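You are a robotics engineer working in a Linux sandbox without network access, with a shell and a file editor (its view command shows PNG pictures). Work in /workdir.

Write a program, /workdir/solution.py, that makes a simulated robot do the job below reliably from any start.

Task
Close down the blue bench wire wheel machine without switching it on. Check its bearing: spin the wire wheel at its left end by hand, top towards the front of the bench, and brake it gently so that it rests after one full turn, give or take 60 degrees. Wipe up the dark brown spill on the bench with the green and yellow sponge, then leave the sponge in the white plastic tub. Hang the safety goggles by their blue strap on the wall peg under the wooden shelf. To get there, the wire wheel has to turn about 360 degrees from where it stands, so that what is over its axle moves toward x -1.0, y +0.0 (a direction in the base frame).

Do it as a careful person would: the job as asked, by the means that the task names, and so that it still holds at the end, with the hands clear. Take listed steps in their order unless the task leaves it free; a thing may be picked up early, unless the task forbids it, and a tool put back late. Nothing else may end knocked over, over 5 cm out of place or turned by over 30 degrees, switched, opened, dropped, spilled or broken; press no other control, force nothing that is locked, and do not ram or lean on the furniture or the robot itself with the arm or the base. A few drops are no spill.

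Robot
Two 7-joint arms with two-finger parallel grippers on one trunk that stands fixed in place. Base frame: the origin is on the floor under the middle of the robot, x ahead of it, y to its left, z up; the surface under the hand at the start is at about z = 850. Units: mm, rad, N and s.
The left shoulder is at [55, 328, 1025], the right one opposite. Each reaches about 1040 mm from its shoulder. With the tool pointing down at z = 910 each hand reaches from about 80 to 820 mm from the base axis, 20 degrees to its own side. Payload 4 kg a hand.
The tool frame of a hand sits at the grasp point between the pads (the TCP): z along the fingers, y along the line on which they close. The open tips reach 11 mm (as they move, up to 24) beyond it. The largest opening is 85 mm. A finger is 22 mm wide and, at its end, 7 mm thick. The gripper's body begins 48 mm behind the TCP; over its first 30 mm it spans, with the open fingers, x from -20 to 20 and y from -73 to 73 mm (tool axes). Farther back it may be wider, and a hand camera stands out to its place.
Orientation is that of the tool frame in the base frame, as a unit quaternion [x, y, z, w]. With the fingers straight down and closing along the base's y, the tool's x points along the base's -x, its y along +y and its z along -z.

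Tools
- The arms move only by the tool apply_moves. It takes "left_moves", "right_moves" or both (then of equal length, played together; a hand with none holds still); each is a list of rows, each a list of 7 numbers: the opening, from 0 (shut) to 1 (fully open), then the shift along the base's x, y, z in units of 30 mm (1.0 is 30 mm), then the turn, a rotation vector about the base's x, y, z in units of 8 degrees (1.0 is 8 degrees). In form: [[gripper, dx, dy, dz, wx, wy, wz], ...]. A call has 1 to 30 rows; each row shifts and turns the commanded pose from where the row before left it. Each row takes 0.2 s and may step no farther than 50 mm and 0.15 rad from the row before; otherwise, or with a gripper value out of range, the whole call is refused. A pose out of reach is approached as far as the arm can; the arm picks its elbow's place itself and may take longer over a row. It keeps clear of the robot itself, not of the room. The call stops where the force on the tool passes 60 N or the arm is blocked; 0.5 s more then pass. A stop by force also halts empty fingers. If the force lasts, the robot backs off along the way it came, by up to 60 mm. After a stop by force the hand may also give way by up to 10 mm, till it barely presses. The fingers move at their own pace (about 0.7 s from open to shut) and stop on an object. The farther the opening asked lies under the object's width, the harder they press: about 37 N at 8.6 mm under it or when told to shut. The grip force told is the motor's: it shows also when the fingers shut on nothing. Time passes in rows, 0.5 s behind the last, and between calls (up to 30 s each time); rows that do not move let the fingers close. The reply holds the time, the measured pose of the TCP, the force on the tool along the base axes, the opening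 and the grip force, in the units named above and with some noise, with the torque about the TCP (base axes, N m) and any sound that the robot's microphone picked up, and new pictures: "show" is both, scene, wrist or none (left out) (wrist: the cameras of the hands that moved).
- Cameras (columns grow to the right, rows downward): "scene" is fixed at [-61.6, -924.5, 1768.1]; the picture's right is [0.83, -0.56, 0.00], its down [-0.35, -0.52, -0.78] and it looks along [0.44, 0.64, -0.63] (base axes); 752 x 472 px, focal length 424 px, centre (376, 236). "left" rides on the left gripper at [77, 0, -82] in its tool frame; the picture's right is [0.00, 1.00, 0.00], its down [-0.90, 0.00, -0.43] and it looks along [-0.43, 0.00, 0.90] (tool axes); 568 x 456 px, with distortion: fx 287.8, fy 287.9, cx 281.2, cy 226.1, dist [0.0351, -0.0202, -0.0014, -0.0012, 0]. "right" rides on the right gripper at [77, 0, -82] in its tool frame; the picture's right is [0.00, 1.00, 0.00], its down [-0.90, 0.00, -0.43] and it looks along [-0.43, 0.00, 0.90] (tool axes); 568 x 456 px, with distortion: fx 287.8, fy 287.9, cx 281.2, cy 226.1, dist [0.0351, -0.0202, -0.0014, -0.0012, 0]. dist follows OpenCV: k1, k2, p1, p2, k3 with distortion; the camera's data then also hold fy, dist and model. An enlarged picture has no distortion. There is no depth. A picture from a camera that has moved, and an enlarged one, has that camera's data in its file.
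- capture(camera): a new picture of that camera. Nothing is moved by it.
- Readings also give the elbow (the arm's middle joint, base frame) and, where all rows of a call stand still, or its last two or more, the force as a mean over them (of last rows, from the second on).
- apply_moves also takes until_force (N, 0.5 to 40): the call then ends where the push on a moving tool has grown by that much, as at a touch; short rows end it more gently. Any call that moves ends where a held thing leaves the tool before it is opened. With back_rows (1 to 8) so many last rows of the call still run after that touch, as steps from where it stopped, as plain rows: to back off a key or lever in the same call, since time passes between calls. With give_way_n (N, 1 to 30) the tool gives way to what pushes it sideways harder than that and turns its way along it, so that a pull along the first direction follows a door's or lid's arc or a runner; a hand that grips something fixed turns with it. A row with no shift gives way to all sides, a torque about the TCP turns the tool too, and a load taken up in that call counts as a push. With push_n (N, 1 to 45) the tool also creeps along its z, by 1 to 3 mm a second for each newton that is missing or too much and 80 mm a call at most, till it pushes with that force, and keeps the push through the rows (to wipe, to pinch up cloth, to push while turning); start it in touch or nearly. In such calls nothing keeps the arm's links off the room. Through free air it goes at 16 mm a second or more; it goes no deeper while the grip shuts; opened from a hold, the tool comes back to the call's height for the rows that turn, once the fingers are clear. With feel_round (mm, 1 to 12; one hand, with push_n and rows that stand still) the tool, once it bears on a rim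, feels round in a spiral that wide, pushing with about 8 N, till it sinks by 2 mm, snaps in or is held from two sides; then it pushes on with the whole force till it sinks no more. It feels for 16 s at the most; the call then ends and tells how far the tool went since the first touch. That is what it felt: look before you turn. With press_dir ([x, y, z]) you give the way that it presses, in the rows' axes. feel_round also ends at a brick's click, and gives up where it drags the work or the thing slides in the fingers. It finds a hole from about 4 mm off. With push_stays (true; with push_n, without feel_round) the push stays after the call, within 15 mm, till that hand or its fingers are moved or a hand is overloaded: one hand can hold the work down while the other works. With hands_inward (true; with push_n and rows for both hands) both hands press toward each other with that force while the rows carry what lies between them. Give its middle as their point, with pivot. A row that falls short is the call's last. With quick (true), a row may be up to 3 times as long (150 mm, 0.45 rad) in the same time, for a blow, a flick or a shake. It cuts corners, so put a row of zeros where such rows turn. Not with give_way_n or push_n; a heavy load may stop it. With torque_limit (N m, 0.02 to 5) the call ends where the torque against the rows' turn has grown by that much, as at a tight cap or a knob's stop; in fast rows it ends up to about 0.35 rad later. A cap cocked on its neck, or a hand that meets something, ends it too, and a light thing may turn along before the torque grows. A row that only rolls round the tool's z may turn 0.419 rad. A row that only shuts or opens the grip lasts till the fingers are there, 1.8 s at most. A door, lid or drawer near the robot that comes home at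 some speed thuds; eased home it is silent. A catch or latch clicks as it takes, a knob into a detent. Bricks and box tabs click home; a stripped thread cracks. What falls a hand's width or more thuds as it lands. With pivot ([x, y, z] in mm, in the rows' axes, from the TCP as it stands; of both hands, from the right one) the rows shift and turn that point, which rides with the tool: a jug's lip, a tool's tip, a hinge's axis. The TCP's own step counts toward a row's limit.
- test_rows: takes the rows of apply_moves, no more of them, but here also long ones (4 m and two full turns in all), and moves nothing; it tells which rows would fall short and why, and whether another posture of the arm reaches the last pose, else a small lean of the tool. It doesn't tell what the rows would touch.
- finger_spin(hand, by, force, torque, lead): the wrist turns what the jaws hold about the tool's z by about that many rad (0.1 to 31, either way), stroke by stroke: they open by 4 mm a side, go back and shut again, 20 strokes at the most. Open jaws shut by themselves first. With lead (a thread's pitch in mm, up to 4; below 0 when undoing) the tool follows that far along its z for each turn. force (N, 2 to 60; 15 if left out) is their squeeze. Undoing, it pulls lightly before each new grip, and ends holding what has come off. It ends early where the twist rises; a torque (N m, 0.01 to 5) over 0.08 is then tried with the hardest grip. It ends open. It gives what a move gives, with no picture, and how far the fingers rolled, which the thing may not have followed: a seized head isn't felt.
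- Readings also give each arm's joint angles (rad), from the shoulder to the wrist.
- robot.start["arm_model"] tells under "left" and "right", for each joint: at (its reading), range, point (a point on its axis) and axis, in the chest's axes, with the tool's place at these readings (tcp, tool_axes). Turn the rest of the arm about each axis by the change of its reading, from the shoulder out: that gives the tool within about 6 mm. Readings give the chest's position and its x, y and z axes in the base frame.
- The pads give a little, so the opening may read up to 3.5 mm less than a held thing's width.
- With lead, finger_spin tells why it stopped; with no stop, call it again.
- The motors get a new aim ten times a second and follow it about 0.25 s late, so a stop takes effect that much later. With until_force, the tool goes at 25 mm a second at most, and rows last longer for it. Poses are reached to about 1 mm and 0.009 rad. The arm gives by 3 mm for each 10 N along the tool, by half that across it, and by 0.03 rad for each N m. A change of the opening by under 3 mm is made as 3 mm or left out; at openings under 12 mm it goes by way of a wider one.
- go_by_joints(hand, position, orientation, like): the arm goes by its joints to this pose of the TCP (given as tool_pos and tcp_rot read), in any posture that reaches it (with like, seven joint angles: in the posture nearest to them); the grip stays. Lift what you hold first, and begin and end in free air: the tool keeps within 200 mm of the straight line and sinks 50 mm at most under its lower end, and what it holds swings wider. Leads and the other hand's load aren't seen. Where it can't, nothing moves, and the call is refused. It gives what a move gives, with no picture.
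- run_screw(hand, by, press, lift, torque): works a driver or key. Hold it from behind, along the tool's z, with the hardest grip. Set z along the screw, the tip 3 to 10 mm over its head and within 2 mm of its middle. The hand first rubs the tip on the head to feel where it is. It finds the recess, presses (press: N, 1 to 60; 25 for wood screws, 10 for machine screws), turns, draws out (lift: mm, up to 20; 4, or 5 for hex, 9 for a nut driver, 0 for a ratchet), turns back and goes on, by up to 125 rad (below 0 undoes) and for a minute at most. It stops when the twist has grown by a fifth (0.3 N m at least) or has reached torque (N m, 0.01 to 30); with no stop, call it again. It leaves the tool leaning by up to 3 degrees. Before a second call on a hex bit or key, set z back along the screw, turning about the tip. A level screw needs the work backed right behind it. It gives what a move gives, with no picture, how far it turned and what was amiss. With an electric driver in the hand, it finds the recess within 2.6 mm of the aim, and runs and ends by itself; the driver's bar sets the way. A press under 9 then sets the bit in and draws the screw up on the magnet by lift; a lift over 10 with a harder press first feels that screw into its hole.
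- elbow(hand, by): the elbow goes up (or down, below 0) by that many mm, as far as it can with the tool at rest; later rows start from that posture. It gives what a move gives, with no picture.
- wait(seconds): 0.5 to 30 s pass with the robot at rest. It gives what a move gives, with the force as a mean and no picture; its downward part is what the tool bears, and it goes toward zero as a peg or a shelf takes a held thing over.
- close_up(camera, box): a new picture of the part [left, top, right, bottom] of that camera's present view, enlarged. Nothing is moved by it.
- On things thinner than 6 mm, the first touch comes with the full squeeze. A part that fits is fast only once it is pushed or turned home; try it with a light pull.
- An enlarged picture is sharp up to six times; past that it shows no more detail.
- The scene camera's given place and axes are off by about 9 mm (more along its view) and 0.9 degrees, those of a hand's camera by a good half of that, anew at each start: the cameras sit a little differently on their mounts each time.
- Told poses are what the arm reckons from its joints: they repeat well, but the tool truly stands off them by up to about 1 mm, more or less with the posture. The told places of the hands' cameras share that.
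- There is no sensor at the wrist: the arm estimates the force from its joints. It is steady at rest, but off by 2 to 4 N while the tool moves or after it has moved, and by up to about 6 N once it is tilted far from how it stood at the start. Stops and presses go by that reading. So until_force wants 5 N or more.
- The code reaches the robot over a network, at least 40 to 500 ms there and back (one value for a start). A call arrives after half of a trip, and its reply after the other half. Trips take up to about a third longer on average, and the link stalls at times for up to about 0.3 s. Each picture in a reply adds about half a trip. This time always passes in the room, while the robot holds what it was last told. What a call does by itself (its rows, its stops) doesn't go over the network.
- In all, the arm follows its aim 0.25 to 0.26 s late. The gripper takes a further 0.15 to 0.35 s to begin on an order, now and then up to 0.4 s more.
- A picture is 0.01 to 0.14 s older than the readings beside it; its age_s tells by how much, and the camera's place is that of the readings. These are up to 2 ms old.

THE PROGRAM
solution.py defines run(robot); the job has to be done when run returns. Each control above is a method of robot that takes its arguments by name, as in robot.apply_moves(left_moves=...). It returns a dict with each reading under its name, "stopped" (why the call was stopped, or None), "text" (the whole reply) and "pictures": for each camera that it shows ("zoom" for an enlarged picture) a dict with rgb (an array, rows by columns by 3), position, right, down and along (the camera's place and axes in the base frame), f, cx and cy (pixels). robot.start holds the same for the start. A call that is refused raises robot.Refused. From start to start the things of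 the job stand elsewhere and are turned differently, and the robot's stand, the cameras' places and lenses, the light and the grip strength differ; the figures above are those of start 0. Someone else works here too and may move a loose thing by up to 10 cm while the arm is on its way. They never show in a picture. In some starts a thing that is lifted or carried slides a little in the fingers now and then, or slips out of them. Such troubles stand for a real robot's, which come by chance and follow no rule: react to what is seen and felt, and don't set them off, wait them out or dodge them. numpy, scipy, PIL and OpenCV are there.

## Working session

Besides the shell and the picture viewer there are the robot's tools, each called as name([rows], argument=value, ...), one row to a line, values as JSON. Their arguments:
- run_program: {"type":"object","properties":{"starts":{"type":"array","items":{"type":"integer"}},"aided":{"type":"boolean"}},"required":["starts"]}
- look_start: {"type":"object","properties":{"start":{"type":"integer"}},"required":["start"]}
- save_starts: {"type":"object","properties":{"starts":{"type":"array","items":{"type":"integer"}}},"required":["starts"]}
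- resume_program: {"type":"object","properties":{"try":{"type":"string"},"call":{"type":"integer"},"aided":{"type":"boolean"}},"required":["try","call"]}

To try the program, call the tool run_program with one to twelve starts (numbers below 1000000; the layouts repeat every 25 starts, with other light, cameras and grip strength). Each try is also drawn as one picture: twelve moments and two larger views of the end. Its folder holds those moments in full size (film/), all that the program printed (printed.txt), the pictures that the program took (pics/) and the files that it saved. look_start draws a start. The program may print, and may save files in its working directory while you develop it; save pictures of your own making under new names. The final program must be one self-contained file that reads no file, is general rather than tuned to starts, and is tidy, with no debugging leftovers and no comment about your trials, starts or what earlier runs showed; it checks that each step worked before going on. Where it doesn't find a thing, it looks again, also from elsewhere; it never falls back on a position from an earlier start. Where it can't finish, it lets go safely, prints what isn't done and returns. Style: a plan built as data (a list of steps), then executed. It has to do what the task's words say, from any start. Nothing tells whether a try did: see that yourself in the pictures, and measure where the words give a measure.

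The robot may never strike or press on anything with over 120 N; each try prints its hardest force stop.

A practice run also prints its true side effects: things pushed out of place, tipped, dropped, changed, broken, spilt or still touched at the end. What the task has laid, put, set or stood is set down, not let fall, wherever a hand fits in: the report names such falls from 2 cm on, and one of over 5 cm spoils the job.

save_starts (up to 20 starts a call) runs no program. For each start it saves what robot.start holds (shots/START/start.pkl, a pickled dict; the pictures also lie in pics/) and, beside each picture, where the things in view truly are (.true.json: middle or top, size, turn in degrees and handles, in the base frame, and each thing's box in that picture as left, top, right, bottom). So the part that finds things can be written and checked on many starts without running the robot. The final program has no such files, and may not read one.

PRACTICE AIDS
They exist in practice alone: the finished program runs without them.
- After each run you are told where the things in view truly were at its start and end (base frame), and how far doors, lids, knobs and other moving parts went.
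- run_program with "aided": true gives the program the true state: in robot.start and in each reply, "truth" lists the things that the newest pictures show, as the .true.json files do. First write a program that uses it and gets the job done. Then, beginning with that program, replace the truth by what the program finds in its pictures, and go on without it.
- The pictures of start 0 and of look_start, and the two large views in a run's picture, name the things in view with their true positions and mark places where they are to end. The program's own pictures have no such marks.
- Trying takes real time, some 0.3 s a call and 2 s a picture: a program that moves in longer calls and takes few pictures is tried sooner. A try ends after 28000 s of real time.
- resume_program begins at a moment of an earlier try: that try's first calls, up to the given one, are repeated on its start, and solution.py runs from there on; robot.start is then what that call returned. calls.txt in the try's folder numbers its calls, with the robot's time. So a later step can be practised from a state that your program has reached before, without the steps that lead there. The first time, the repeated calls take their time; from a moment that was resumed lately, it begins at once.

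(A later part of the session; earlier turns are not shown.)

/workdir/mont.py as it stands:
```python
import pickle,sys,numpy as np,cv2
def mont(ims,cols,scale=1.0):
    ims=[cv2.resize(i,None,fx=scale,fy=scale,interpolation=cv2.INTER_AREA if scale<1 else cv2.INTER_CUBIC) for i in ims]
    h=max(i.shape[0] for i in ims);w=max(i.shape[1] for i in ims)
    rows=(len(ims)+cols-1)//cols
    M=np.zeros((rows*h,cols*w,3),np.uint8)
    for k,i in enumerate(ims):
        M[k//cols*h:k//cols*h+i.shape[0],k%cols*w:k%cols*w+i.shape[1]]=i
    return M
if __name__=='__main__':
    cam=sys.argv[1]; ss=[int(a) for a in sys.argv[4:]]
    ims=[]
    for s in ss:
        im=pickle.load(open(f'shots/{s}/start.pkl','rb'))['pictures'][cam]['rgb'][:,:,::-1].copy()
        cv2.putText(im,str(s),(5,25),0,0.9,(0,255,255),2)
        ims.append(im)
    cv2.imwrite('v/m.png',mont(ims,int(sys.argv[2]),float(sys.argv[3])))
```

```bash
cd /workdir && cat src/c_find.py
```

```text
# ---------------------------------------------------------------- finding things

# What a finder reports: a pose, how far it can be trusted (0 to 1), and a size if that varies.
Sighting = namedtuple("Sighting", "pose trust size", defaults=[None])

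GREEN = dict(hue=(85, 175), saturation=(0.22, 1), value=(0.07, 1))
YELLOW = dict(hue=(39, 70), saturation=(0.55, 1), value=(0.15, 1))
RED = dict(hue=(-16, 11), saturation=(0.58, 1), value=(0.28, 1))
STEEL_BLUE = dict(hue=(170, 235), saturation=(0.10, 0.8), value=(0.08, 1))
PALE = dict(saturation=(0, 0.3), value=(0.25, 1))
BROWN = dict(hue=(-10, 45), saturation=(0.2, 1), value=(0.08, 1))
DARK_BROWN = dict(hue=(-8, 26), saturation=(0.72, 1), value=(0.05, 0.45))

COMPASS = np.array([[np.cos(a), np.sin(a)] for a in np.radians(np.arange(0, 360, 15))])


def slab(length, width, radius, heights):
    """Points round a rectangle with rounded corners, at each of the heights."""
    ring = np.sign(COMPASS + 1e-6) * (np.array([length, width]) / 2 - radius) + radius * COMPASS
    return np.array([[*point, z] for z in heights for point in ring])


class Patch:
    """A patch of colour in a view, to be compared with the outline of a convex body."""

    def __init__(self, view, pixels, hidden):
        self.view, self.pixels, self.hidden = view, pixels, hidden
        reach = pixels @ COMPASS.T
        self.extent = reach.max(0) + 0.5
        column, row = pixels[reach.argmax(0)].astype(int).T
        self.cut = grown(hidden, 7)[row, column]

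    def misses(self, corners):
        """How far the patch sticks out of the body's outline or falls short of it, all round."""
        gap = self.extent - (self.view.project(corners) @ COMPASS.T).max(0)
        gap *= self.view.scale(corners.mean(0))
        gap -= np.clip(0.7 * gap @ ~self.cut / max(np.count_nonzero(~self.cut), 1), -2.5, 2.5)
        return np.where(self.cut, np.maximum(gap, 0), gap)

    def trust(self, corners, tolerance):
        in_sight = np.count_nonzero(self.view.outline(corners) & ~self.hidden)
        misfit = norm(self.misses(corners)) / np.sqrt(max(np.count_nonzero(~self.cut), 1))
        misfit /= tolerance + self.view.scale(corners.mean(0))
        if misfit > 1 or len(self.pixels) < 0.7 * in_sight:
            return 0.0
        return float(np.mean(~self.cut) * (1 - 0.5 * misfit))


def patches(view, mask, hidden, least=120):
    return [Patch(view, pixels, hidden) for pixels in blobs(mask & ~hidden, least)[:8]]


def over_bench(points):
    x, y = np.asarray(points)[..., 0], np.asarray(points)[..., 1]
    return (x > 100) & (x < 1100) & (np.abs(y) < 950)


def fit_lying(patch, corners, tolerance):
    """The pose on the bench in which a box-like body fills the patch, its x along its length."""
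    spots = patch.view.on_plane(patch.pixels[::3], BENCH + corners[:, 2].max())
    middle, size, angle = cv2.minAreaRect(spots[:, :2].astype(np.float32))
    length = np.ptp(corners[:, 0])
    if not (over_bench(middle) and 0.5 * length < max(size) < 1.6 * length):
        return None
    fits = [least_squares(lambda at: patch.misses(lying(*at).apply(corners)),
                          [*middle, np.radians(angle + quarter)], x_scale=[1, 1, 0.02],
                          loss="soft_l1", max_nfev=25) for quarter in (0, 90)]
    pose = lying(*min(fits, key=lambda fit: fit.cost).x)
    return Sighting(pose, patch.trust(pose.apply(corners), tolerance))


def sponge_mask(view):
    return closed(view.colour(**GREEN) | view.colour(**YELLOW), 5)


def find_sponge(view):
    """The sponge with its green layer up, or else upside down or on a long side."""
    green = closed(view.colour(**GREEN), 5)
    for patch in patches(view, green, view.hidden):
        found = fit_lying(patch, slab(91, 61, 6, (27, 34)), 3.5)
        if found:
            yield found._replace(size=(90, 60, 32))
    for patch in patches(view, sponge_mask(view), view.hidden):
        has_green = green[patch.pixels[:, 1].astype(int), patch.pixels[:, 0].astype(int)].mean()
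        if has_green > 0.5 or patch.cut.mean() > 0.15:
            continue
        for length, width, height in ((90, 60, 32), (90, 32, 60), (60, 32, 90)):
            found = fit_lying(patch, slab(length, width, 6, (4, height)), 2.5)
            if found:
                yield Sighting(found.pose, 0.8 * found.trust, (length, width, height))


TUB_BODY = np.vstack([slab(165, 108, 14, (43, 46)), slab(140, 84, 14, (0,))])


def find_tub(view):
    hidden = view.hidden | grown(opened(sponge_mask(view), 7), 5)
    for brightness in (0.3, 0.5, 0.7):
        white = opened(view.colour(saturation=(0, 0.22), value=(brightness, 1)), 3)
        for patch in patches(view, white, hidden, least=600):
            whole = view.outline(view.on_plane(patch.pixels[::5], BENCH)) & ~hidden
            if view.colour(saturation=(0, 0.25))[whole].mean() > 0.85 and (
                    np.percentile(view.rgb[whole], 85) > 165):
                yield fit_lying(Patch(view, np.argwhere(whole)[:, ::-1].astype(float), hidden),
                                TUB_BODY, 3.0)


def find_spill(view):
    """A compact, dark brown patch on the bench; its size is along the base's x and y."""
    hidden = view.hidden | grown(opened(sponge_mask(view), 7), 5)
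    for patch in patches(view, opened(closed(view.colour(**DARK_BROWN), 7), 5), hidden):
        spots = view.on_plane(patch.pixels, BENCH)[:, :2]
        low, high = spots.min(0), spots.max(0)
        area = cv2.contourArea(cv2.convexHull(spots.astype(np.float32)))
        rim = cv2.contourArea(cv2.convexHull(patch.pixels.astype(np.float32)))
        solid = min(len(spots) / max(rim, 1), 1)
        narrow, wide = sorted(cv2.minAreaRect(spots.astype(np.float32))[1])
        if over_bench(low) and 2500 < area < 16000 and narrow > 0.55 * wide and solid > 0.75:
            yield Sighting(lying(*(low + high) / 2, 0), solid * np.mean(~patch.cut) ** 3, high - low)


# The machine, from the hub of its wheel.
HUB_HEIGHT = BENCH + 130
SWITCH = np.array([-83.0, -88.0, -95.0])
MOTOR = box((-40, 40), (-200, -60), (-35, 40))


def find_machine(view):
    """The hub of the wheel, from the red switch under the blue motor."""
    blue = view.colour(**STEEL_BLUE)
    for patch in patches(view, view.colour(**RED), view.hidden, least=25):
        switch = view.on_plane(patch.pixels.mean(0), HUB_HEIGHT + SWITCH[2])[0]
        area = len(patch.pixels) * view.scale(switch) ** 2
        motor = view.outline(switch - SWITCH + MOTOR) & ~view.hidden
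        if over_bench(switch) and 120 < area < 1400 and motor.sum() > 300 and not patch.cut.any():
            if blue[motor].mean() > 0.6:
                yield Sighting(Pose(switch - SWITCH, np.eye(3)), min(area / 350, 1) * blue[motor].mean())


def strap_points(angles, offsets):
    """Points of the strap of goggles that lie on the bench; the angle is 0 at the strap's back."""
    sine, cosine = (np.sign(w) * np.abs(w) ** 0.88 for w in (np.sin(angles), np.cos(angles)))
    middle = np.column_stack([79.7 * sine, 17.5 + 59.4 * cosine, 9.8 + 22.9 * (1 - cosine) ** 0.87])
    return np.vstack([middle + Z * offset for offset in offsets])


STRAP_BAND = strap_points(np.linspace(-1.95, 1.95, 160), np.linspace(-9, 9, 10))
STRAP_LINE = strap_points(np.linspace(-1.7, 1.7, 50), (-6, 6))
STRAP_BACK = strap_points(np.zeros(1), (0,))[0]
VISOR = np.array([[u, -62 + 34 * (u / 80) ** 2 + v, z]
                  for u in range(-72, 73, 12) for v, z in ((0, 70), (4, 40))])
INSIDE_STRAP = box(range(-45, 46, 15), (5, 20, 35, 50), (0,))


class Strap:
    """The blue pixels of a view that may belong to goggles near the given pose."""

    def __init__(self, view, pose):
        self.view, self.scale = view, view.scale(pose.apply(STRAP_BACK))
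        blue, wide = strap_mask(view, self.scale)
        around = view.outline(pose.apply(slab(230, 220, 90, (-15, 70)) + Y * 10))
        pixels = np.argwhere(blue & around)[:, ::-1].astype(float)
        self.pixels = pixels[::max(len(pixels) // 150, 1)]
        self.gap = cv2.distanceTransform((~blue).astype(np.uint8), cv2.DIST_L2, 5)
        self.clear = ~(view.hidden | wide)
        self.behind_visor = grown(opened(view.colour(**PALE), 5), 5)

    def misses(self, pose):
        """From each blue pixel to the band, from the band to blue, and what of it is in sight."""
        stray = cKDTree(self.view.project(pose.apply(STRAP_BAND))).query(self.pixels)[0]
        line = pose.apply(STRAP_LINE)[None]
        return (stray * self.scale, self.view.sample(self.gap, line)[0] * self.scale,
                self.view.sample(self.clear, line)[0])

    def fit(self, pose_of, count, softness):
        """Fit a pose given by so many numbers, each of which is about 0, give or take 1."""
        def residuals(numbers):
            stray, bare, in_sight = self.misses(pose_of(numbers))
            return np.concatenate([stray, bare * in_sight, numbers])

        def slopes(numbers):
            return np.column_stack([(residuals(numbers + step) - residuals(numbers - step)) / 0.06
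                                    for step in 0.03 * np.eye(count)])

        numbers = np.zeros(count)
        for scale in softness:
            numbers = least_squares(residuals, numbers, slopes, loss="cauchy", f_scale=scale,
                                    max_nfev=14).x
        return pose_of(numbers)

    def trust(self, pose):
        stray, bare, in_sight = self.misses(pose)
        near = 1.5 + 1.5 * self.scale
        in_sight *= (bare < near) | (self.view.sample(self.behind_visor, pose.apply(STRAP_LINE)[None])[0] < 0.5)
        covered = (bare < near) @ in_sight / max(in_sight.sum(), 1)
        return float(covered ** 2 * np.sqrt(np.mean(stray < near) * in_sight.mean()))


def strap_mask(view, scale):
    """Masks of narrow blue things, and of those that are too wide for the strap."""
    _, green, blue = cv2.split(cv2.GaussianBlur(view.rgb.astype(np.float32), (0, 0), 0.7))
    blueness = (blue - green) / (blue + green + 30)
    ground = cv2.morphologyEx(blueness, cv2.MORPH_OPEN, np.ones((int(32 / scale) | 1,) * 2))
    wide = grown(ground > 0.03, 9)
    return (blueness > 0.03) & (blueness > ground + 0.08) & ~wide & ~view.hidden, wide


def likeness(view, pose):
    """How well the view shows a pale visor, and the bench inside the strap, at this pose."""
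    trust = 1.0
    for points, colour, usual in ((VISOR, PALE, 0.75), (INSIDE_STRAP, BROWN, 0.5)):
        spots = pose.apply(points)[None]
        in_sight = view.sample(~view.hidden, spots)[0]
        right = view.sample(view.colour(**colour), spots)[0] @ in_sight
        trust *= min((right + 3) / (in_sight.sum() + 6) / usual, 1) ** 1.5
    return float(trust)


def find_goggles(view):
    """Goggles that lie on the bench, with their y axis toward the back of the strap."""
    blue, _ = strap_mask(view, view.scale(view.on_plane(view.centre, BENCH + 40)[0]))
    for pixels in blobs(closed(blue, 13), 100)[:6]:
        spots = view.on_plane(pixels, BENCH + 22)[:, :2]
        middle, size, _ = cv2.minAreaRect(spots.astype(np.float32))
        if not (over_bench(middle) and 60 < max(size) < 230):
            continue
        guesses = [lying(*(spots.mean(0) - 48 * np.array([-np.sin(yaw), np.cos(yaw)])), yaw)
                   for yaw in np.radians(np.arange(0, 360, 45))]
        for softness in ((8,), (3, 1.5)):
            strap = Strap(view, guesses[0] if len(guesses) == 1 else lying(*middle, 0))
            poses = [strap.fit(lambda n: Pose(guess.p + 30 * (n[0] * X + n[1] * Y),
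                                              turn(Z * 0.5 * n[2]) @ guess.R), 3, softness)
                     for guess in guesses]
            found = max((Sighting(pose, strap.trust(pose) * likeness(view, pose)) for pose in poses),
                        key=lambda sighting: sighting.trust)
            guesses = [found.pose]
        yield found


def follow_goggles(view, pose, pivot, play):
    """The pose of goggles that have moved a little from the given one.

    The play tells how far they may have slid along and turned about the pivot's axes.
    """
    def moved(numbers):
        change = Pose(numbers[:3] * play[:3], turn(numbers[3:] * play[3:]))
        return pivot.times(change).times(pivot.inverse()).times(pose)

    strap = Strap(view, pose)
    if len(strap.pixels) < 30:
        return Sighting(pose, 0.0)
    found = strap.fit(moved, 6, (8, 3, 1.5))
    return Sighting(found, strap.trust(found))


# The wooden plate that bears the peg, from the top of the peg's rod, halfway along it.
PEG_PLATE = box((48, 58), (-50, 50), (-33, 26))


def find_peg(views, near):
    """The peg's place from views of its plate, or None."""
    chosen = []
    for view in views:
        around = view.outline(near + 3 * PEG_PLATE - [100, 0, 0])
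        options = [patch for hue in (29, 33, 37) for patch in patches(view, opened(closed(opened(
            view.colour((5, hue), (0.55, 1), (0.12, 1)) & around, 3), 9), 9), view.hidden, least=600)]
        fits = [(least_squares(lambda at: patch.misses(at + PEG_PLATE), near, loss="soft_l1").x, patch)
                for patch in options]
        fits = [(patch.trust(at + PEG_PLATE, 2.5), patch) for at, patch in fits if norm(at - near) < 200]
        trust, patch = max(fits, key=lambda fit: fit[0], default=(0, None))
        if trust > 0.4:
            chosen.append(patch)
    if len(chosen) < 2:
        return None
    fit = least_squares(lambda at: np.concatenate([patch.misses(at + PEG_PLATE) for patch in chosen]),
                        near, loss="soft_l1")
    return fit.x if np.median(np.abs(fit.fun)) < 3.0 else None


def wheel_middle(view, guess):
    """The point of the wheel's left face toward which its wires run."""
    pitch = 0.4
    across, up = np.meshgrid(*[np.arange(-90, 90, pitch)] * 2)
    face = np.log(view.sample(view.rgb.sum(2), guess + np.dstack([across, 0 * up, up])) + 40)
    face = cv2.GaussianBlur(face, (0, 0), 1)
    slope = np.dstack([cv2.Sobel(face, cv2.CV_32F, 1, 0), cv2.Sobel(face, cv2.CV_32F, 0, 1)])
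    xx, xy, yy = (cv2.GaussianBlur(slope[..., i] * slope[..., j], (0, 0), 7)[::4, ::4].ravel()
                  for i, j in ((0, 0), (0, 1), (1, 1)))
    angle = 0.5 * np.arctan2(2 * xy, xx - yy)
    normals = np.column_stack([np.cos(angle), np.sin(angle)])
    clarity = np.hypot(2 * xy, xx - yy) / (xx + yy + 1e-9)
    spots = np.column_stack([across[::4, ::4].ravel(), up[::4, ::4].ravel()])
    middle = np.zeros(2)
    for softness in (20, 12, 8, 5, 4, 3):
        radius = np.linalg.norm(spots - middle, axis=1)
        miss = np.sum(normals * (spots - middle), 1)
        ring = (radius > 35) & (radius < 62)
        weighted = normals.T * ring * clarity ** 2 / (1 + (miss / softness) ** 2) ** 2
        middle = np.linalg.solve(weighted @ normals, weighted @ np.sum(normals * spots, 1))
    if norm(middle) > 22 or np.mean(np.abs(miss[ring]) < 6) < 0.4:
        raise Trouble("the wheel's wires are not to be seen")
    return guess + middle[0] * X + middle[1] * Z


def wire_pattern(view, middle):
    """The light and dark of the wires, by radius and by quarter degree in the wanted direction."""
    angle, radius = np.meshgrid(np.radians(np.arange(0, 360, 0.25)), np.arange(35.0, 63.0))
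    spots = middle + np.dstack([-radius * np.sin(angle), 0 * angle, radius * np.cos(angle)])
    light = np.log(view.sample(view.rgb.sum(2), spots) + 40)
    grain = gaussian_filter(light, (2, 1), mode=("nearest", "wrap")) - gaussian_filter(
        light, (2, 12), mode=("nearest", "wrap"))
    return grain / np.sqrt(gaussian_filter(grain ** 2, (4, 40), mode=("nearest", "wrap")) + 1e-4)


def turn_of_pattern(before, after):
    """The angle in degrees between two wire patterns, and how clearly it stands out."""
    count = before.shape[1]
    score = np.zeros(count)
    for sector in np.eye(12).repeat(count // 12, 1):
        spectrum = np.fft.rfft(after * sector) * np.conj(np.fft.rfft(before))
        score += maximum_filter1d(np.fft.irfft(spectrum.sum(0)), 5, mode="wrap")
    score -= score.mean()
    best = int(score.argmax())
    return best * 360 / count, score[best] / np.roll(score, -best)[24:-24].max()


def best_sighting(finder, views, least=0.3):
    found = [sighting for view in views for sighting in finder(view) if sighting]
    return max((s for s in found if s.trust >= least), key=lambda s: s.trust, default=None)
```

```bash
cd /workdir && cat src/d_steps.py
```

```text
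# ---------------------------------------------------------------- the robot's knowledge

FINDERS = {"machine": find_machine, "spill": find_spill, "sponge": find_sponge,
           "tub": find_tub, "goggles": find_goggles}

# Where a hand looks from, as (x, y toward its own side, z, yaw toward its own side, pitch).
SURVEY = [(380, 335, 1230, 0, 0), (530, 200, 1250, 0, 30), (370, 170, 1080, -70, 0)]
FURTHER_LOOKOUTS = [(480, 480, 1200, 0, 25), (300, 560, 1150, 40, 10), (330, 100, 1150, -20, 15),
                    (560, 330, 1220, 30, 20), (600, 100, 1230, -20, 35)]

# What a hand carries: its name, its pose in the tool frame and the tool's pose when it was taken.
Load = namedtuple("Load", "name in_hand taken_at size")


class Job:
    """The two hands, and where the things were last seen."""

    def __init__(self, robot):
        readings = dict(robot.start)
        self.left, self.right = (Hand(robot, name, readings) for name in ("left", "right"))
        self.hands = (self.right, self.left)
        self.seen = {}
        self.wires = None
        self.wheel_turn = 0.0
        self.peg = None

    def other(self, hand):
        return self.left if hand is self.right else self.right

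    def holder(self, name):
        return next((hand for hand in self.hands if hand.load and hand.load.name == name), None)

    def where(self, name):
        if self.seen.get(name) is None:
            self.search(name)
        return self.seen[name]

    def search(self, name, first=None):
        """Look from one place after another until the thing is clearly seen."""
        found = []
        for hand in sorted(self.hands, key=lambda hand: (hand.load is not None, hand is not first)):
            self.other(hand).park()
            for lookout in SURVEY + FURTHER_LOOKOUTS:
                found.append(best_sighting(FINDERS[name], [look_from(hand, lookout)]))
                if found[-1] and found[-1].trust > 0.6:
                    self.seen[name] = found[-1]
                    return
        self.seen[name] = max(filter(None, found), key=lambda sighting: sighting.trust, default=None)
        if self.seen[name] is None:
            raise Trouble(f"the {name} is nowhere to be seen")

    def home_in(self, hand, name, hover_over, height):
        """Hover over a loose thing until a picture shows it still right under the hand."""
        for _ in range(6):
            hover = hover_over(self.where(name))
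            self.other(hand).park()
            hand.travel(hover, height)
            self.seen[name] = best_sighting(FINDERS[name], [hand.look()], least=0.25)
            if self.seen[name] is None:
                hand.rise(hover.p[2] + 170)
                self.seen[name] = best_sighting(FINDERS[name], [hand.look()], least=0.4)
                if self.seen[name] is None:
                    self.search(name, first=hand)
            elif hover_over(self.seen[name]).near(hand.pose, 12.0, 0.2):
                hand.line(hover_over(self.seen[name]))
                return self.seen[name]
        raise Trouble(f"the {name} is not where it was seen")


def look_from(hand, lookout):
    x, y, z, yaw, pitch = lookout
    hand.travel(pointing([x, y * hand.side, z], yaw * hand.side, pitch), height=1150)
    return hand.look()


def survey(job):
    """Look over the bench, set the cameras right and note where the things are."""
    views = []
    for hand in job.hands:
        own = [hand.first_view()]
        hand.rise(CLEAR)
        own += [look_from(hand, lookout) for lookout in SURVEY]
        hand.park()
        hand.mount = find_mount(own)
        views += [view.remounted(hand.mount) for view in own]
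    for name, finder in FINDERS.items():
        job.seen[name] = best_sighting(finder, views, least=0.45)


# ---------------------------------------------------------------- the wire wheel

WHEEL_RADIUS = 69.0
WHEEL_FACE = 10 * Y
OUTWARD = unit([-0.743, 0, 0.669])      # where the finger tips meet the rim, in front of the guard
ONWARD = np.cross(-Y, OUTWARD)          # the way the rim is to move there
RIM_PRESS = 3.5
FLICK_TURN = 70.0                       # degrees that one flick is good for
BRAKED_TURN = 32.0                      # degrees through which the fingers can stay on the rim
# The watching camera's place from the hub, nearly on the wheel's axis, with its yaw, pitch and roll.
WATCH_POSTS = [((-10, 320, 43), -74, 78, -90), ((-25, 370, 45), -72, 80, -90), ((0, 290, 45), -76, 76, -90)]


def at_rim(hub, radius, onward):
    return Pose(hub + radius * OUTWARD + onward * ONWARD, axes(-OUTWARD, -ONWARD))


class WheelWatch:
    """The left hand's camera, posted where it sees the wheel's left face."""

    def __init__(self, job):
        self.job, self.posts = job, list(WATCH_POSTS)
        self._take_post()

    def _take_post(self):
        if not self.posts:
            raise Trouble("the wheel's turn cannot be read")
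        hub = self.job.where("machine").pose.p
        offset, *bearing = self.posts.pop(0)
        self.job.left.travel(with_camera_at(hub + offset, *bearing), height=1150)
        pixels = self.job.left.look().project(hub + box((-85, 85), (10,), (-85, 85)))
        self.frame = [*map(int, pixels.min(0)), *map(int, pixels.max(0))]

    def read(self):
        """Degrees that the wheel has turned in all; it must be read after each stroke."""
        job = self.job
        while True:
            try:
                view = job.left.look_closer(self.frame)
                self.hub = wheel_middle(view, job.where("machine").pose.p + WHEEL_FACE) - WHEEL_FACE
                wires = wire_pattern(view, self.hub + WHEEL_FACE)
                angle, clarity = (0, np.inf) if job.wires is None else turn_of_pattern(job.wires, wires)
                if clarity > 1.5:
                    job.wires = wires
                    job.wheel_turn += (angle + 90) % 360 - 90
                    return job.wheel_turn
            except Trouble:
                pass
            self._take_post()


def bear_on_rim(hand, hub, onward):
    """Feel for the rim with the shut finger tips, and press on it lightly."""
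    touching = WHEEL_RADIUS + TIP_REACH
    hand.line(at_rim(hub, touching + 12, onward), step=20.0)
    if not hand.feel(at_rim(hub, touching - 10, onward), step=2.0):
        raise Trouble("the fingers did not meet the wheel")
    if abs((hand.pose.p - hub) @ OUTWARD - touching) > 9:
        raise Trouble("the fingers met something that is not the wheel's rim")
    hand.play([-OUTWARD * RIM_PRESS / 2] * 2)


def flick(hand, hub, degrees):
    """One quick stroke along the rim, after which the wheel runs on by itself."""
    bear_on_rim(hand, hub, -8)
    hand.play([ONWARD * 70 * np.sqrt(np.clip((degrees - 36) / 36, 0.3, 1.15))], quick=True)
    hand.play([OUTWARD * 15])


def spin_and_brake(hand, hub, degrees):
    """Run the wheel up, stay on its rim and slow it to a stop."""
    bear_on_rim(hand, hub, TIP_HALF_WIDTH - 3)
    angles = np.radians(degrees) * np.cumsum([0, 0.2, 0.3, 0.22, 0.14, 0.08, 0.04, 0.02])
    rim = np.outer(np.cos(angles), OUTWARD) + np.outer(np.sin(angles), ONWARD)
    hand.play(np.diff(rim * (WHEEL_RADIUS - RIM_PRESS), axis=0))
    hand.play([rim[-1] * 8] * 2)


def spin_wheel(job):
    """The bearing drags, so the wheel is spun in several strokes; the last one brakes it."""
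    hand = job.right
    hand.set_opening(0)
    clear = at_rim(job.where("machine").pose.p, 150, 0)
    hand.travel(clear, height=1150)
    watch = WheelWatch(job)
    for _ in range(16):
        to_go = 360 - watch.read()
        if to_go < 15:
            break
        if to_go > BRAKED_TURN + 40:
            free = to_go - BRAKED_TURN
            flick(hand, watch.hub, free / np.ceil(free / FLICK_TURN - 0.15))
        else:
            spin_and_brake(hand, watch.hub, min(to_go, BRAKED_TURN))
        hand.withdraw()
    hand.line(clear)
    if abs(watch.read() - 360) > 45:
        raise Trouble(f"the wheel has turned by {job.wheel_turn:.0f} degrees")
    job.left.park()
    hand.park()
    hand.set_opening(FULL_OPENING)


# ---------------------------------------------------------------- the sponge

CARRY = 1060.0              # the sponge is carried at this height
SPONGE_SQUEEZE = 0.6        # the opening, as a part of the sponge's width
WIPE_PUSH = 8.0
TUB_FLOOR = BENCH + 4


def easiest(hand, options):
    """The first list of poses that the hand reaches; each option has two ways round."""
    for ways in options:
        ranked = []
        for poses in ways:
            if hand.reaches(*poses):
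                joints = hand.posture(poses[0])
                ranked.append((twist(joints) + 0.3 * abs(joints[6] - hand.joints[6]), poses))
        if ranked:
            return min(ranked, key=lambda entry: entry[0])[1]
    return None


def upright_over(hand, pose, heights, leans=(0,)):
    """Tool poses at these heights over a thing, with the camera toward either of its ends."""
    yaw = np.degrees(heading(pose.R[:, 0]))
    return easiest(hand, ([[hand.leaning(pointing(pose.at_height(z).p, yaw + half), lean) for z in heights]
                           for half in (0, 180)] for lean in leans))


def sponge_grasp(hand, sponge):
    top = BENCH + sponge.size[2]
    return upright_over(hand, sponge.pose, (top + 90, top - 1), leans=(0, 6))


def over_tub(hand, tub, leans=(0, 6, 12)):
    return upright_over(hand, tub.pose, (BENCH + 115, TUB_FLOOR + 18), leans)


def wiping_corners(hand, spill, size):
    """Tool poses at the ends of two lanes in which the sponge, broadside on, covers the spill."""
    along = spill.size[0] / 2 + 6
    aside = max(spill.size[1] / 2 + 16 - size[0] / 2, 8)
    corners = spill.pose.p + box((-along, along), (-aside, aside), (size[2] + 2,))
    return easiest(hand, [[[pointing(corner, yaw) for corner in corners] for yaw in (90, -90)]])


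def needs(ways, what):
    if not ways:
        raise Trouble(f"the {what} is out of reach")
    return ways


def check_load(hand):
    if not hand.grips():
        raise Trouble(f"the {hand.load.name} left the hand")


def take_sponge(job, hand):
    if job.holder("sponge") is hand:
        return
    if job.holder("sponge"):
        set_down(job, job.holder("sponge"))
    hand.set_opening(FULL_OPENING)
    sponge = job.home_in(hand, "sponge", lambda seen: needs(sponge_grasp(hand, seen), "sponge")[0], CARRY)
    grasp = Pose(sponge.pose.p + Z * (sponge.size[2] - 1), hand.pose.R)
    hand.set_opening(sponge.size[1] + 18)
    if hand.feel(grasp, force=8.0) and hand.pose.p[2] > grasp.p[2] + 5:
        raise Trouble("the fingers met something on their way to the sponge")
    hand.set_opening(SPONGE_SQUEEZE * sponge.size[1])
    hand.load = Load("sponge", hand.pose.inverse().times(sponge.pose), hand.pose, sponge.size)
    job.seen["sponge"] = None
    hand.withdraw()
    check_load(hand)


def set_down(job, hand):
    """Put the hand's load back where it was taken."""
    load = hand.load
    job.other(hand).park()
    hand.travel(load.taken_at.shifted(50 * Z), CARRY if load.name == "sponge" else CLEAR)
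    hand.feel(load.taken_at.shifted(-4 * Z), force=5.0)
    release(hand, load.size[1] + 18)
    job.seen[load.name] = Sighting(load.taken_at.times(load.in_hand), 0.5, load.size)
    hand.withdraw()


def release(hand, opening):
    hand.set_opening(opening)
    hand.load = None


def stain_left(hand, spill):
    """Square millimetres of the spill's colour that are to be seen where it was."""
    tool = hand.pose
    hand.go(hand.drawn_in(Pose(spill.pose.p + 215 * Z - 85 * tool.R[:, 0], tool.R)))
    view = hand.look()
    grid = bench_grid(spill.pose.p[:2] - spill.size / 2 - 15, spill.pose.p[:2] + spill.size / 2 + 15, 1.0)
    if view.sample(view.hidden | grown(opened(sponge_mask(view), 7), 5), grid, outside=1).mean() > 0.15:
        raise Trouble("the place of the spill is hidden")
    return float(view.sample(opened(view.colour(**DARK_BROWN), 3), grid).sum())


def rub(hand, corners):
    """Press the sponge on the bench and go to and fro in each lane."""
    hand.travel(corners[0].shifted(45 * Z), CARRY)
    if not hand.feel(corners[0].shifted(-14 * Z), force=5.0):
        raise Trouble("the sponge did not meet the bench")
    path = [corners[index].p for index in (0, 2, 0, 2, 0, 1, 3, 1, 3, 1) * 2 + (0,)]
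    shifts = []
    for stroke in np.diff(path, axis=0):
        count = int(np.ceil(norm(stroke) / 22))
        shifts += [stroke / count] * count
    hand.play(shifts, push_n=WIPE_PUSH)
    hand.withdraw()
    check_load(hand)


def wipe_spill(job):
    spill = job.where("spill")
    hand = job.holder("sponge")
    if hand is None:
        sponge, tub = job.where("sponge"), job.seen["tub"]
        able = [hand for hand in (job.left, job.right)
                if sponge_grasp(hand, sponge) and wiping_corners(hand, spill, sponge.size)]
        hand = max(needs(able, "sponge"), key=lambda hand: bool(tub and over_tub(hand, tub, leans=(0,))))
        take_sponge(job, hand)
    for _ in range(3):
        rub(hand, needs(wiping_corners(hand, spill, hand.load.size), "spill"))
        if stain_left(hand, spill) < 60:
            return
    set_down(job, hand)
    raise Trouble("some of the spill is still there")


def stow_sponge(job):
    holder = job.holder("sponge")
    able = [hand for hand in (job.left, job.right) if over_tub(hand, job.where("tub"))]
    hand = max(needs(able, "tub"), key=lambda hand: hand is holder)
    take_sponge(job, hand)
    tub = job.home_in(hand, "tub", lambda seen: needs(over_tub(hand, seen), "tub")[0], CARRY)
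    resting = Pose(tub.pose.at_height(TUB_FLOOR + hand.load.size[2]).p, hand.pose.R)
    hand.feel(resting.shifted(-14 * Z), force=5.0)
    check_load(hand)
    if hand.pose.p[2] > resting.p[2] + 24:
        raise Trouble("the sponge met something above the tub's floor")
    release(hand, hand.load.size[1] + 10)
    hand.withdraw()
    hand.set_opening(FULL_OPENING)
    hand.rise(BENCH + 200)
    view = hand.look()
    sponge = job.seen["sponge"] = best_sighting(find_sponge, [view])
    tub = job.seen["tub"] = best_sighting(find_tub, [view]) or tub
    if sponge is None or np.any(np.abs(tub.pose.inverse().apply(sponge.pose.p)[:2]) > (45, 25)):
        raise Trouble("the sponge is not seen in the tub")
    hand.park()


# ---------------------------------------------------------------- the goggles

# Points on the outside of the nearly shut gripper and its camera, in the tool frame.
GRIPPER = np.vstack([box((-x, 0, x), (-y, 0, y), (z,)) for x, y, z in (
    (11, 18, 24), (11, 20, 5), (13, 26, -13), (16, 42, -28), (18, 54, -46), (20, 67, -64), (38, 60, -85),
    (45, 45, -120), (48, 48, -160), (48, 48, -220))]
    + [box((62, 92), (-15, 15), (-97, -67)), box((60, 100), (-45, 0, 45), (-170, -130))])
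# What the hand must keep clear of: the machine from its hub, the wall's fittings from the peg.
MACHINE_BLOCKS = [((-62, 62), (-238, -40), (-130, 62)), ((-70, 90), (-45, 25), (-130, 85)),
                  ((-100, 70), (-205, -65), (-130, -60)), ((-112, -60), (-60, 38), (-130, -30))]
WALL_BLOCKS = [((-60, 60), (-400, 400), (53, 80)), ((48, 60), (-400, 400), (-300, 80)),
               ((-35, 60), (82, 400), (-130, -53)), ((-35, -5), (-108, -94), (30, 53)),
               ((-5, 25), (-108, -94), (7, 53)), ((25, 60), (-108, -94), (-16, 53))]
PEG_FROM_HUB = np.array([160.0, 50.0, 324.0])   # where to look first
OVER_PEG = np.array([-7.0, -6.0, 33.0])         # the strap's back, between the peg's tip and the shelf
STRAP_OPENING = 32.0
GRIP_PLAY = np.array([6.0, 2.0, 6.0, 0.15, 0.3, 0.08])
HANGING_PLAY = np.array([25.0, 12.0, 6.0, 0.3, 0.3, 0.3])


def locate_peg(job):
    hand = job.right
    job.left.park()
    near = job.where("machine").pose.p + PEG_FROM_HUB
    views = []
    for aside, back in ((-120, 300), (50, 300), (-40, 380), (-260, 340), (160, 340)):
        post = with_camera_at(near + [-back, aside, 45], -np.degrees(np.arctan2(aside, back + 50)), 90)
        if hand.reaches(post):
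            hand.travel(post)
            views.append(hand.look())
            job.peg = find_peg(views, near)
            if job.peg is not None:
                return
    raise Trouble("the peg is nowhere to be seen")


def hanging(peg, lean=13.0, swing=0.0, roll=0.0):
    """The goggles' pose with the back of the strap over the peg."""
    rotation = (turn(Z * np.radians(swing)) @ turn(-Y * np.radians(lean)) @ turn(X * np.radians(roll))
                @ np.column_stack([-Y, Z, -X]))
    return Pose(peg + OVER_PEG - rotation @ STRAP_BACK, rotation)


def pose_to_hang(hand, peg, in_hand):
    """The tool's pose that brings the strap over the peg with the most room to spare, or None."""
    options = []
    for lean, swing, roll in box((5, 13, 21), (-20, -10, 0, 10, 20), (-10, 0, 10)):
        tool = hanging(peg, lean, swing, roll).times(in_hand.inverse())
        room = min(clearance(tool.shifted(-drop * Z).apply(GRIPPER) - peg, WALL_BLOCKS) for drop in (0, 33))
        if room > 0:
            options.append((min(room, 14) - (abs(lean - 13) + abs(swing) + abs(roll)) / 3, tool))
    ranked = (tool for _, tool in sorted(options, key=lambda option: -option[0]))
    return next((tool for tool in ranked if hand.reaches(tool, tool.shifted(-200 * X))), None)


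def strap_grasp(job, hand, goggles):
    """Hover and grasp poses at the strap, beside its back, with the camera toward that back."""
    hub = job.where("machine").pose.p
    options = []
    for angle, lean in ((a, b) for a in (-0.9, 0.9, -0.7, 0.7, -1.1, 1.1) for b in (0, 8, 16)):
        spot, toward_back = goggles.pose.apply(strap_points(angle * np.array([1, 0.9]), (0,)))
        grasp = hand.leaning(pointing(spot, np.degrees(heading(toward_back - spot))), lean)
        tips = grasp.apply(box((-11, 11), (-9, 9), (TIP_REACH,)))
        grasp = grasp.shifted(grasp.R[:, 2] * (BENCH + 3.5 - tips[:, 2].min()) / grasp.R[2, 2])
        room = clearance(grasp.apply(GRIPPER) - hub, MACHINE_BLOCKS)
        if room > 6:
            at_hand = grasp.near(hand.pose, 130.0, 0.3)
            options.append((min(room, 35) - lean - 40 * abs(abs(angle) - 0.9) - 2 * (angle > 0)
                            + 6 * at_hand, grasp))
    for _, grasp in sorted(options, key=lambda option: -option[0]):
        hover = grasp.shifted(-100 * grasp.R[:, 2])
        if hand.reaches(grasp, hover) and pose_to_hang(hand, job.peg, grasp.inverse().times(goggles.pose)):
            return hover, grasp
    raise Trouble("the strap is out of reach")


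def look_at_grip(hand):
    """See how the goggles sit in the fingers now."""
    check_load(hand)
    tool, view = hand.pose, hand.look()
    found = follow_goggles(view, tool.times(hand.load.in_hand), tool, GRIP_PLAY)
    if found.trust < 0.35:
        raise Trouble("the strap is not seen in the fingers")
    hand.load = hand.load._replace(in_hand=tool.inverse().times(found.pose))


def take_goggles(job, hand):
    hand.set_opening(STRAP_OPENING)
    goggles = job.home_in(hand, "goggles", lambda seen: strap_grasp(job, hand, seen)[0], 1130)
    grasp = strap_grasp(job, hand, goggles)[1]
    if hand.feel(grasp) and hand.pose.p[2] > grasp.p[2] + 5:
        raise Trouble("the fingers met something on their way to the strap")
    hand.set_opening(0)
    hand.load = Load("goggles", hand.pose.inverse().times(goggles.pose), hand.pose, (0, 14, 0))
    job.seen["goggles"] = None
    off_machine = unit((goggles.pose.p - job.where("machine").pose.p + 130 * Y) * [1, 1, 0])
    hand.way_back = [hand.drawn_in(grasp.shifted(100 * Z + 30 * off_machine))]
    hand.withdraw()
    look_at_grip(hand)


def hang_goggles(job):
    hand = job.right
    if job.peg is None:
        locate_peg(job)
    if not job.holder("goggles"):
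        take_goggles(job, hand)

    def over_peg():
        return needs(pose_to_hang(hand, job.peg, hand.load.in_hand), "peg")

    hand.travel(over_peg().shifted(-200 * X), height=1280)
    look_at_grip(hand)
    hand.line(over_peg().shifted(-105 * X), step=25)
    look_at_grip(hand)
    hand.line(over_peg().shifted(-100 * X), step=25)
    if hand.feel(over_peg()):
        raise Trouble("the hand met something on its way to the peg")
    hand.feel(hand.pose.shifted(-(OVER_PEG[2] + 3) * Z), force=5.0, step=3.0)
    check_load(hand)
    release(hand, 22)
    hand.way_back = [hand.pose.shifted(-150 * hand.pose.R[:, 2])]
    hand.withdraw()
    hand.set_opening(FULL_OPENING)
    check_hanging(job, hand)
    hand.park()


def check_hanging(job, hand):
    expected = hanging(job.peg).shifted(-OVER_PEG)
    for aside in (-40, -140, 60):
        hand.go(with_camera_at(job.peg + [-300, aside, 45], -np.degrees(np.arctan2(aside, 300)), 90))
        found = follow_goggles(hand.look(), expected, Pose(job.peg, np.eye(3)), HANGING_PLAY)
        if found.trust > 0.4 and clearance(found.pose.apply(STRAP_BAND) - job.peg,
                                           [((-56, 48), (-4, 4), (-8, 0))]) < 10:
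            return
    raise Trouble("the goggles are not seen on the peg")


# ---------------------------------------------------------------- the plan

Step = namedtuple("Step", "aim action tries")

PLAN = [
    Step("look over the bench", survey, 2),
    Step("spin the wire wheel through one turn and brake it", spin_wheel, 3),
    Step("wipe up the spill with the sponge", wipe_spill, 5),
    Step("leave the sponge in the tub", stow_sponge, 5),
    Step("hang the goggles on the peg", hang_goggles, 5),
]


def back_off(job, give_up):
    """Bring the hands into free air; on giving up, set down what they hold."""
    for hand in job.hands:
        try:
            hand.withdraw()
            if not hand.grips():
                hand.load = None
            if hand.load and give_up:
                set_down(job, hand)
            if not hand.load:
                hand.park()
                hand.set_opening(FULL_OPENING)
        except Trouble as trouble:
            print(f"While backing off: {trouble}.")


def carry_out(job, step):
    for attempt in range(1, step.tries + 1):
        try:
            step.action(job)
            return True
        except Trouble as trouble:
            print(f"Could not yet {step.aim}: {trouble}.")
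            back_off(job, give_up=attempt == step.tries)
    return False


def run(robot):
    job = Job(robot)
    undone = [step.aim for step in PLAN if not carry_out(job, step)]
    print("Not done: " + "; ".join(undone) + "." if undone else "All is done.")
```

```bash
cd /workdir && cat sm.py lg.sh off.py off2.py mm.py; python sm.py 013; ls runs/013_start101 runs/013_start101/pics; ./lg.sh 013_start101 hang 30 200
```

```text
"""summary of the logs of a run number"""
import sys,glob,re
for d in sorted(glob.glob(f'runs/{sys.argv[1]}_start*'),key=lambda d:int(d.split('start')[1])):
    L=open(d+'/log.txt').read().splitlines(); o=d.split('/')[1]
    tp=[re.findall(r'[\d.]+',l.replace('float64',''))[:2] for l in L if 'turn_of_pattern' in l]
    o+=' turns '+','.join(f"{(float(a)+90)%360-90:.0f}" for a,b in tp)+f" minclar {min([float(b) for a,b in tp] or [0]):.1f}"
    o+=' stain '+','.join(l.split()[-1][:5] for l in L if 'stain_left' in l)
    o+=' follow '+','.join(re.findall(r'trust ([\d.]+)',l)[0] for l in L if 'follow_goggles' in l)
    o+=' find '+','.join((l.split()[2][5:7]+(re.findall(r'trust [01]?([\d.]+)',l) or ['-'])[0]) for l in L if 'best_sighting' in l)[:150]
    o+=f" refused {sum('REFUSED' in l for l in L)}"
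    print(o)
    for l in L:
        if l.startswith('!!'): print('    ',l[l.index('] ')+2:][:230].replace('<run_path>.',''), re.findall(r"\('(\w+)'",l)[1:4])
#!/bin/bash
# lg.sh RUNDIR 'step regex' [n]
awk "/== STEP $2/{f=1} f" runs/$1/log.txt | head -${3:-60} | sed -e 's/stopped in row \([0-9]*\) ([a-z]* hand): /STOP\1 /' -e 's/np.float64//' -e 's/  */ /g' | cut -c1-${4:-170}
"""offline helpers: build Views from saved pictures"""
import glob,json,os,time,numpy as np,cv2
from dev import *
exec(''.join(open(f).read() for f in sorted(glob.glob('src/[a-c]_*.py'))))
np.set_printoptions(precision=1,suppress=True,linewidth=200)
CAMR=np.array([[0,1,0],[-0.902,0,-0.431],[-0.431,0,0.902]]).T
def mkview(f,opening=85,mount=np.zeros(6)):
    p=loadpic(f) if isinstance(f,str) else f
    C=np.column_stack([p['right'],p['down'],p['along']]); R=Rotation.from_matrix(C@CAMR.T).as_matrix()
    return View(p,Pose(p['position']-R@CAMERA_PLACE,R),opening,mount)
def tpose(T,n):
    t=T[n]; c=t.get('pivot',t['centre'])
    if n=='sponge':
        k=np.array(t['corners']); a=k[1]-k[0]; b=k[2]-k[1]; d=a if np.hypot(*a[:2])>np.hypot(*b[:2]) else b
        return c[0],c[1],np.degrees(np.arctan2(d[1],d[0]))
    return c[0],c[1],t.get('yaw',0)
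def err(s,T,n):
    x,y,a=tpose(T,n); m=360 if 'gog' in n else 180
    return np.array([s.pose.p[0]-x,s.pose.p[1]-y,(np.degrees(heading(s.pose.R[:,0]))-a+m/2)%m-m/2])
FIND={'wire wheel':find_machine,'sponge':find_sponge,'plastic tub':find_tub,'safety goggles':find_goggles}
from off import *
import pickle
exec(open('src/d_steps.py').read())
class Fake:
    class Refused(Exception): pass
    def __init__(s,n=0): s.start=pickle.load(open(f'shots/{n}/start.pkl','rb'))
import sys,cv2
from mont import mont
cv2.imwrite('v/m.png',mont([cv2.imread(f) for f in sys.argv[3:]],int(sys.argv[1]),float(sys.argv[2])))
runs/013_start101:
calls.txt
film
film.png
log.txt
pics
printed.txt
solution.py

runs/013_start101/pics:
000_left.json
000_left.png
000_right.json
000_right.png
000_scene.json
000_scene.png
004_right.json
004_right.png
006_right.json
006_right.png
010_right.json
010_right.png
017_left.json
017_left.png
019_left.json
019_left.png
023_left.json
023_left.png
037_left.json
037_left.png
038_zoom.json
038_zoom.png
047_zoom.json
047_zoom.png
055_zoom.json
055_zoom.png
064_zoom.json
064_zoom.png
072_zoom.json
072_zoom.png
080_zoom.json
080_zoom.png
088_zoom.json
088_zoom.png
096_zoom.json
096_zoom.png
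104_zoom.json
104_zoom.png
112_zoom.json
112_zoom.png
114_zoom.json
114_zoom.png
128_left.json
128_left.png
146_left.json
146_left.png
149_left.json
149_left.png
157_left.json
157_left.png
165_right.json
165_right.png
169_right.json
169_right.png
171_right.json
171_right.png
174_right.json
174_right.png
180_right.json
180_right.png
188_right.json
188_right.png
192_right.json
192_right.png
194_right.json
194_right.png
197_right.json
197_right.png
203_right.json
203_right.png
211_right.json
211_right.png
214_right.json
214_right.png
216_right.json
216_right.png
220_right.json
220_right.png
225_right.json
225_right.png
233_right.json
233_right.png
237_right.json
237_right.png
239_right.json
239_right.png
242_right.json
242_right.png
248_right.json
248_right.png
255_right.json
255_right.png
259_right.json
259_right.png
261_right.json
261_right.png
264_right.json
264_right.png
269_right.json
269_right.png
== STEP hang the goggles on the peg
 133 t271 go r [ 391.7 -395.2 1240.6] F [-1.4 -1.1 0.7] w 85.1 g 0.0 q [ 0.1 -0.3 0.2 1.6 0. 1.3 -0. ] 
 134 t274 go r [ 473.7 -310.4 1250.7] F [-1.3 0.5 1.5] w 85.1 g 0.0 q [ 0.2 -0.4 0.1 1.9 0. 0.6 -0. ] 
 135 t277 go r [ 555.1 -227.7 1260.7] F [-2.1 -0.9 1.5] w 85.1 g 0.0 q [ 0.3 -0.2 0.1 2.1 0. 0. -0. ] 
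 136 t279 go r [ 636.5 -143.2 1272.3] F [-2.1 -0.1 1.4] w 85.1 g 0.1 q [ 0.3 0.1 0.1 2.1 0.1 -0.6 -0.1] 
 137 capture {'camera': 'right'}
# find_peg None
 138 t283 go r [ 638. -77.4 1271.7] F [-2.9 1.7 2.6] w 85.1 g 0.1 q [ 0.6 0.2 0. 2. -0.6 -0.8 0.5] 
 139 t286 go r [ 639.8 -11.1 1272.3] F [-0.8 0.2 2.8] w 85.1 g 0.1 q [ 0.9 0.4 -0. 1.6 -1.3 -1.1 1.1] 
 140 capture {'camera': 'right'}
# find_peg None
 141 t289 ap r [ 559.9 -82.3 1271. ] F [-1.6 3. 2.1] w 85.1 g 0.0 q [ 0.8 0.1 -0. 2.1 -1. -0.9 0.8] 
 142 capture {'camera': 'right'}
# find_peg None
 143 t294 go r [ 573.6 -173.7 1270.9] F [-1.6 0.9 3.1] w 85.1 g 0.0 q [ 0.5 0. 0.2 2.3 0.1 -1. -0.1] 
 144 t298 go r [ 587.2 -264.3 1272. ] F [-0.6 4.6 3.3] w 85.1 g 0.0 q [-0.3 0.1 0. 2.1 1.2 -1.1 -0.9] 
 145 capture {'camera': 'right'}
# find_peg None
 146 t302 go r [ 588.9 -178.7 1272. ] F [ 0.1 -0.4 1. ] w 85.1 g 0.1 q [ 0.1 -0.1 0. 2. 1.3 -0.4 -1.1] 
 147 t305 go r [ 590.8 -92.7 1272.4] F [-1.2 0.9 1.3] w 85.1 g 0.0 q [ 0.3 -0. -0.2 1.9 1.3 0.2 -1.3] 
 148 t308 go r [ 593. -6.4 1272.2] F [-2. 0.5 2.1] w 85.1 g 0.0 q [ 0.9 0.2 -0. 1.6 1.5 0.9 -1.6] 
 149 t311 go r [ 594.4 79.8 1272.1] F [-1.7 1.1 3.1] w 85.1 g 0.1 q [ 1.1 0.7 -0. 1.1 1.6 1.5 -1.8] 
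 150 capture {'camera': 'right'}
# find_peg None
!! TROUBLE [('carry_out', 1357), ('hang_goggles', 1290), ('locate_peg', 1219)] <run_path>.Trouble: the peg is nowhere to be seen
 151 t315 go r [ 451.7 -200.1 1250.8] F [-1. 1. 1.9] w 85.1 g 0.0 q [ 0.8 0.1 -0.1 1.3 0.8 1.7 -0.9] 
 152 t320 go r [ 309.7 -480.2 1230.2] F [ 0.7 0. -0.5] w 85.1 g 0.1 q [-0.5 -0. 0.1 1.3 0. 1.9 0. ] 
 153 t323 go r [ 391.1 -395.9 1240.9] F [-0.7 -1.2 0.5] w 85.1 g 0.0 q [-0.1 -0.3 0. 1.6 0. 1.3 -0. ] 
 154 t326 go r [ 473.5 -311.2 1251.3] F [-1.4 -0.4 1. ] w 85.1 g 0.0 q [ 0.1 -0.4 0. 1.9 0. 0.7 -0. ] 
 155 t328 go r [ 555. -227.7 1260.9] F [-1.7 1.4 2.3] w 85.1 g 0.0 q [ 0.2 -0.2 -0. 2.1 -0. 0. 0. ] Traceback (most recent call last):
  File "/workdir/sm.py", line 6, in <module>
    o+=' turns '+','.join(f"{(float(a)+90)%360-90:.0f}" for a,b in tp)+f" minclar {min([float(b) for a,b in tp] or [0]):.1f}"
                                                                                        ~~~~~^^^
ValueError: could not convert string to float: '.'
```

```bash
cd /workdir && grep turn_of runs/013_start101/log.txt | head -2; grep find_mount runs/013_start101/log.txt; python mm.py 3 0.8 runs/013_start101/pics/{165,169,171,174,180}_right.png runs/013_start101/pics/000_scene.png
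```

```text
# turn_of_pattern  (46.0, np.float64(7.506647060863215))
# turn_of_pattern  (41.75, np.float64(8.190443141594361))
# find_mount  (array([-0.8,  3. ,  4.5]), array([-0.2,  0.5,  0.3]))
# find_mount  (array([-1.9, -2.4, -9.6]), array([-0.2, -0.3,  0.4]))
```

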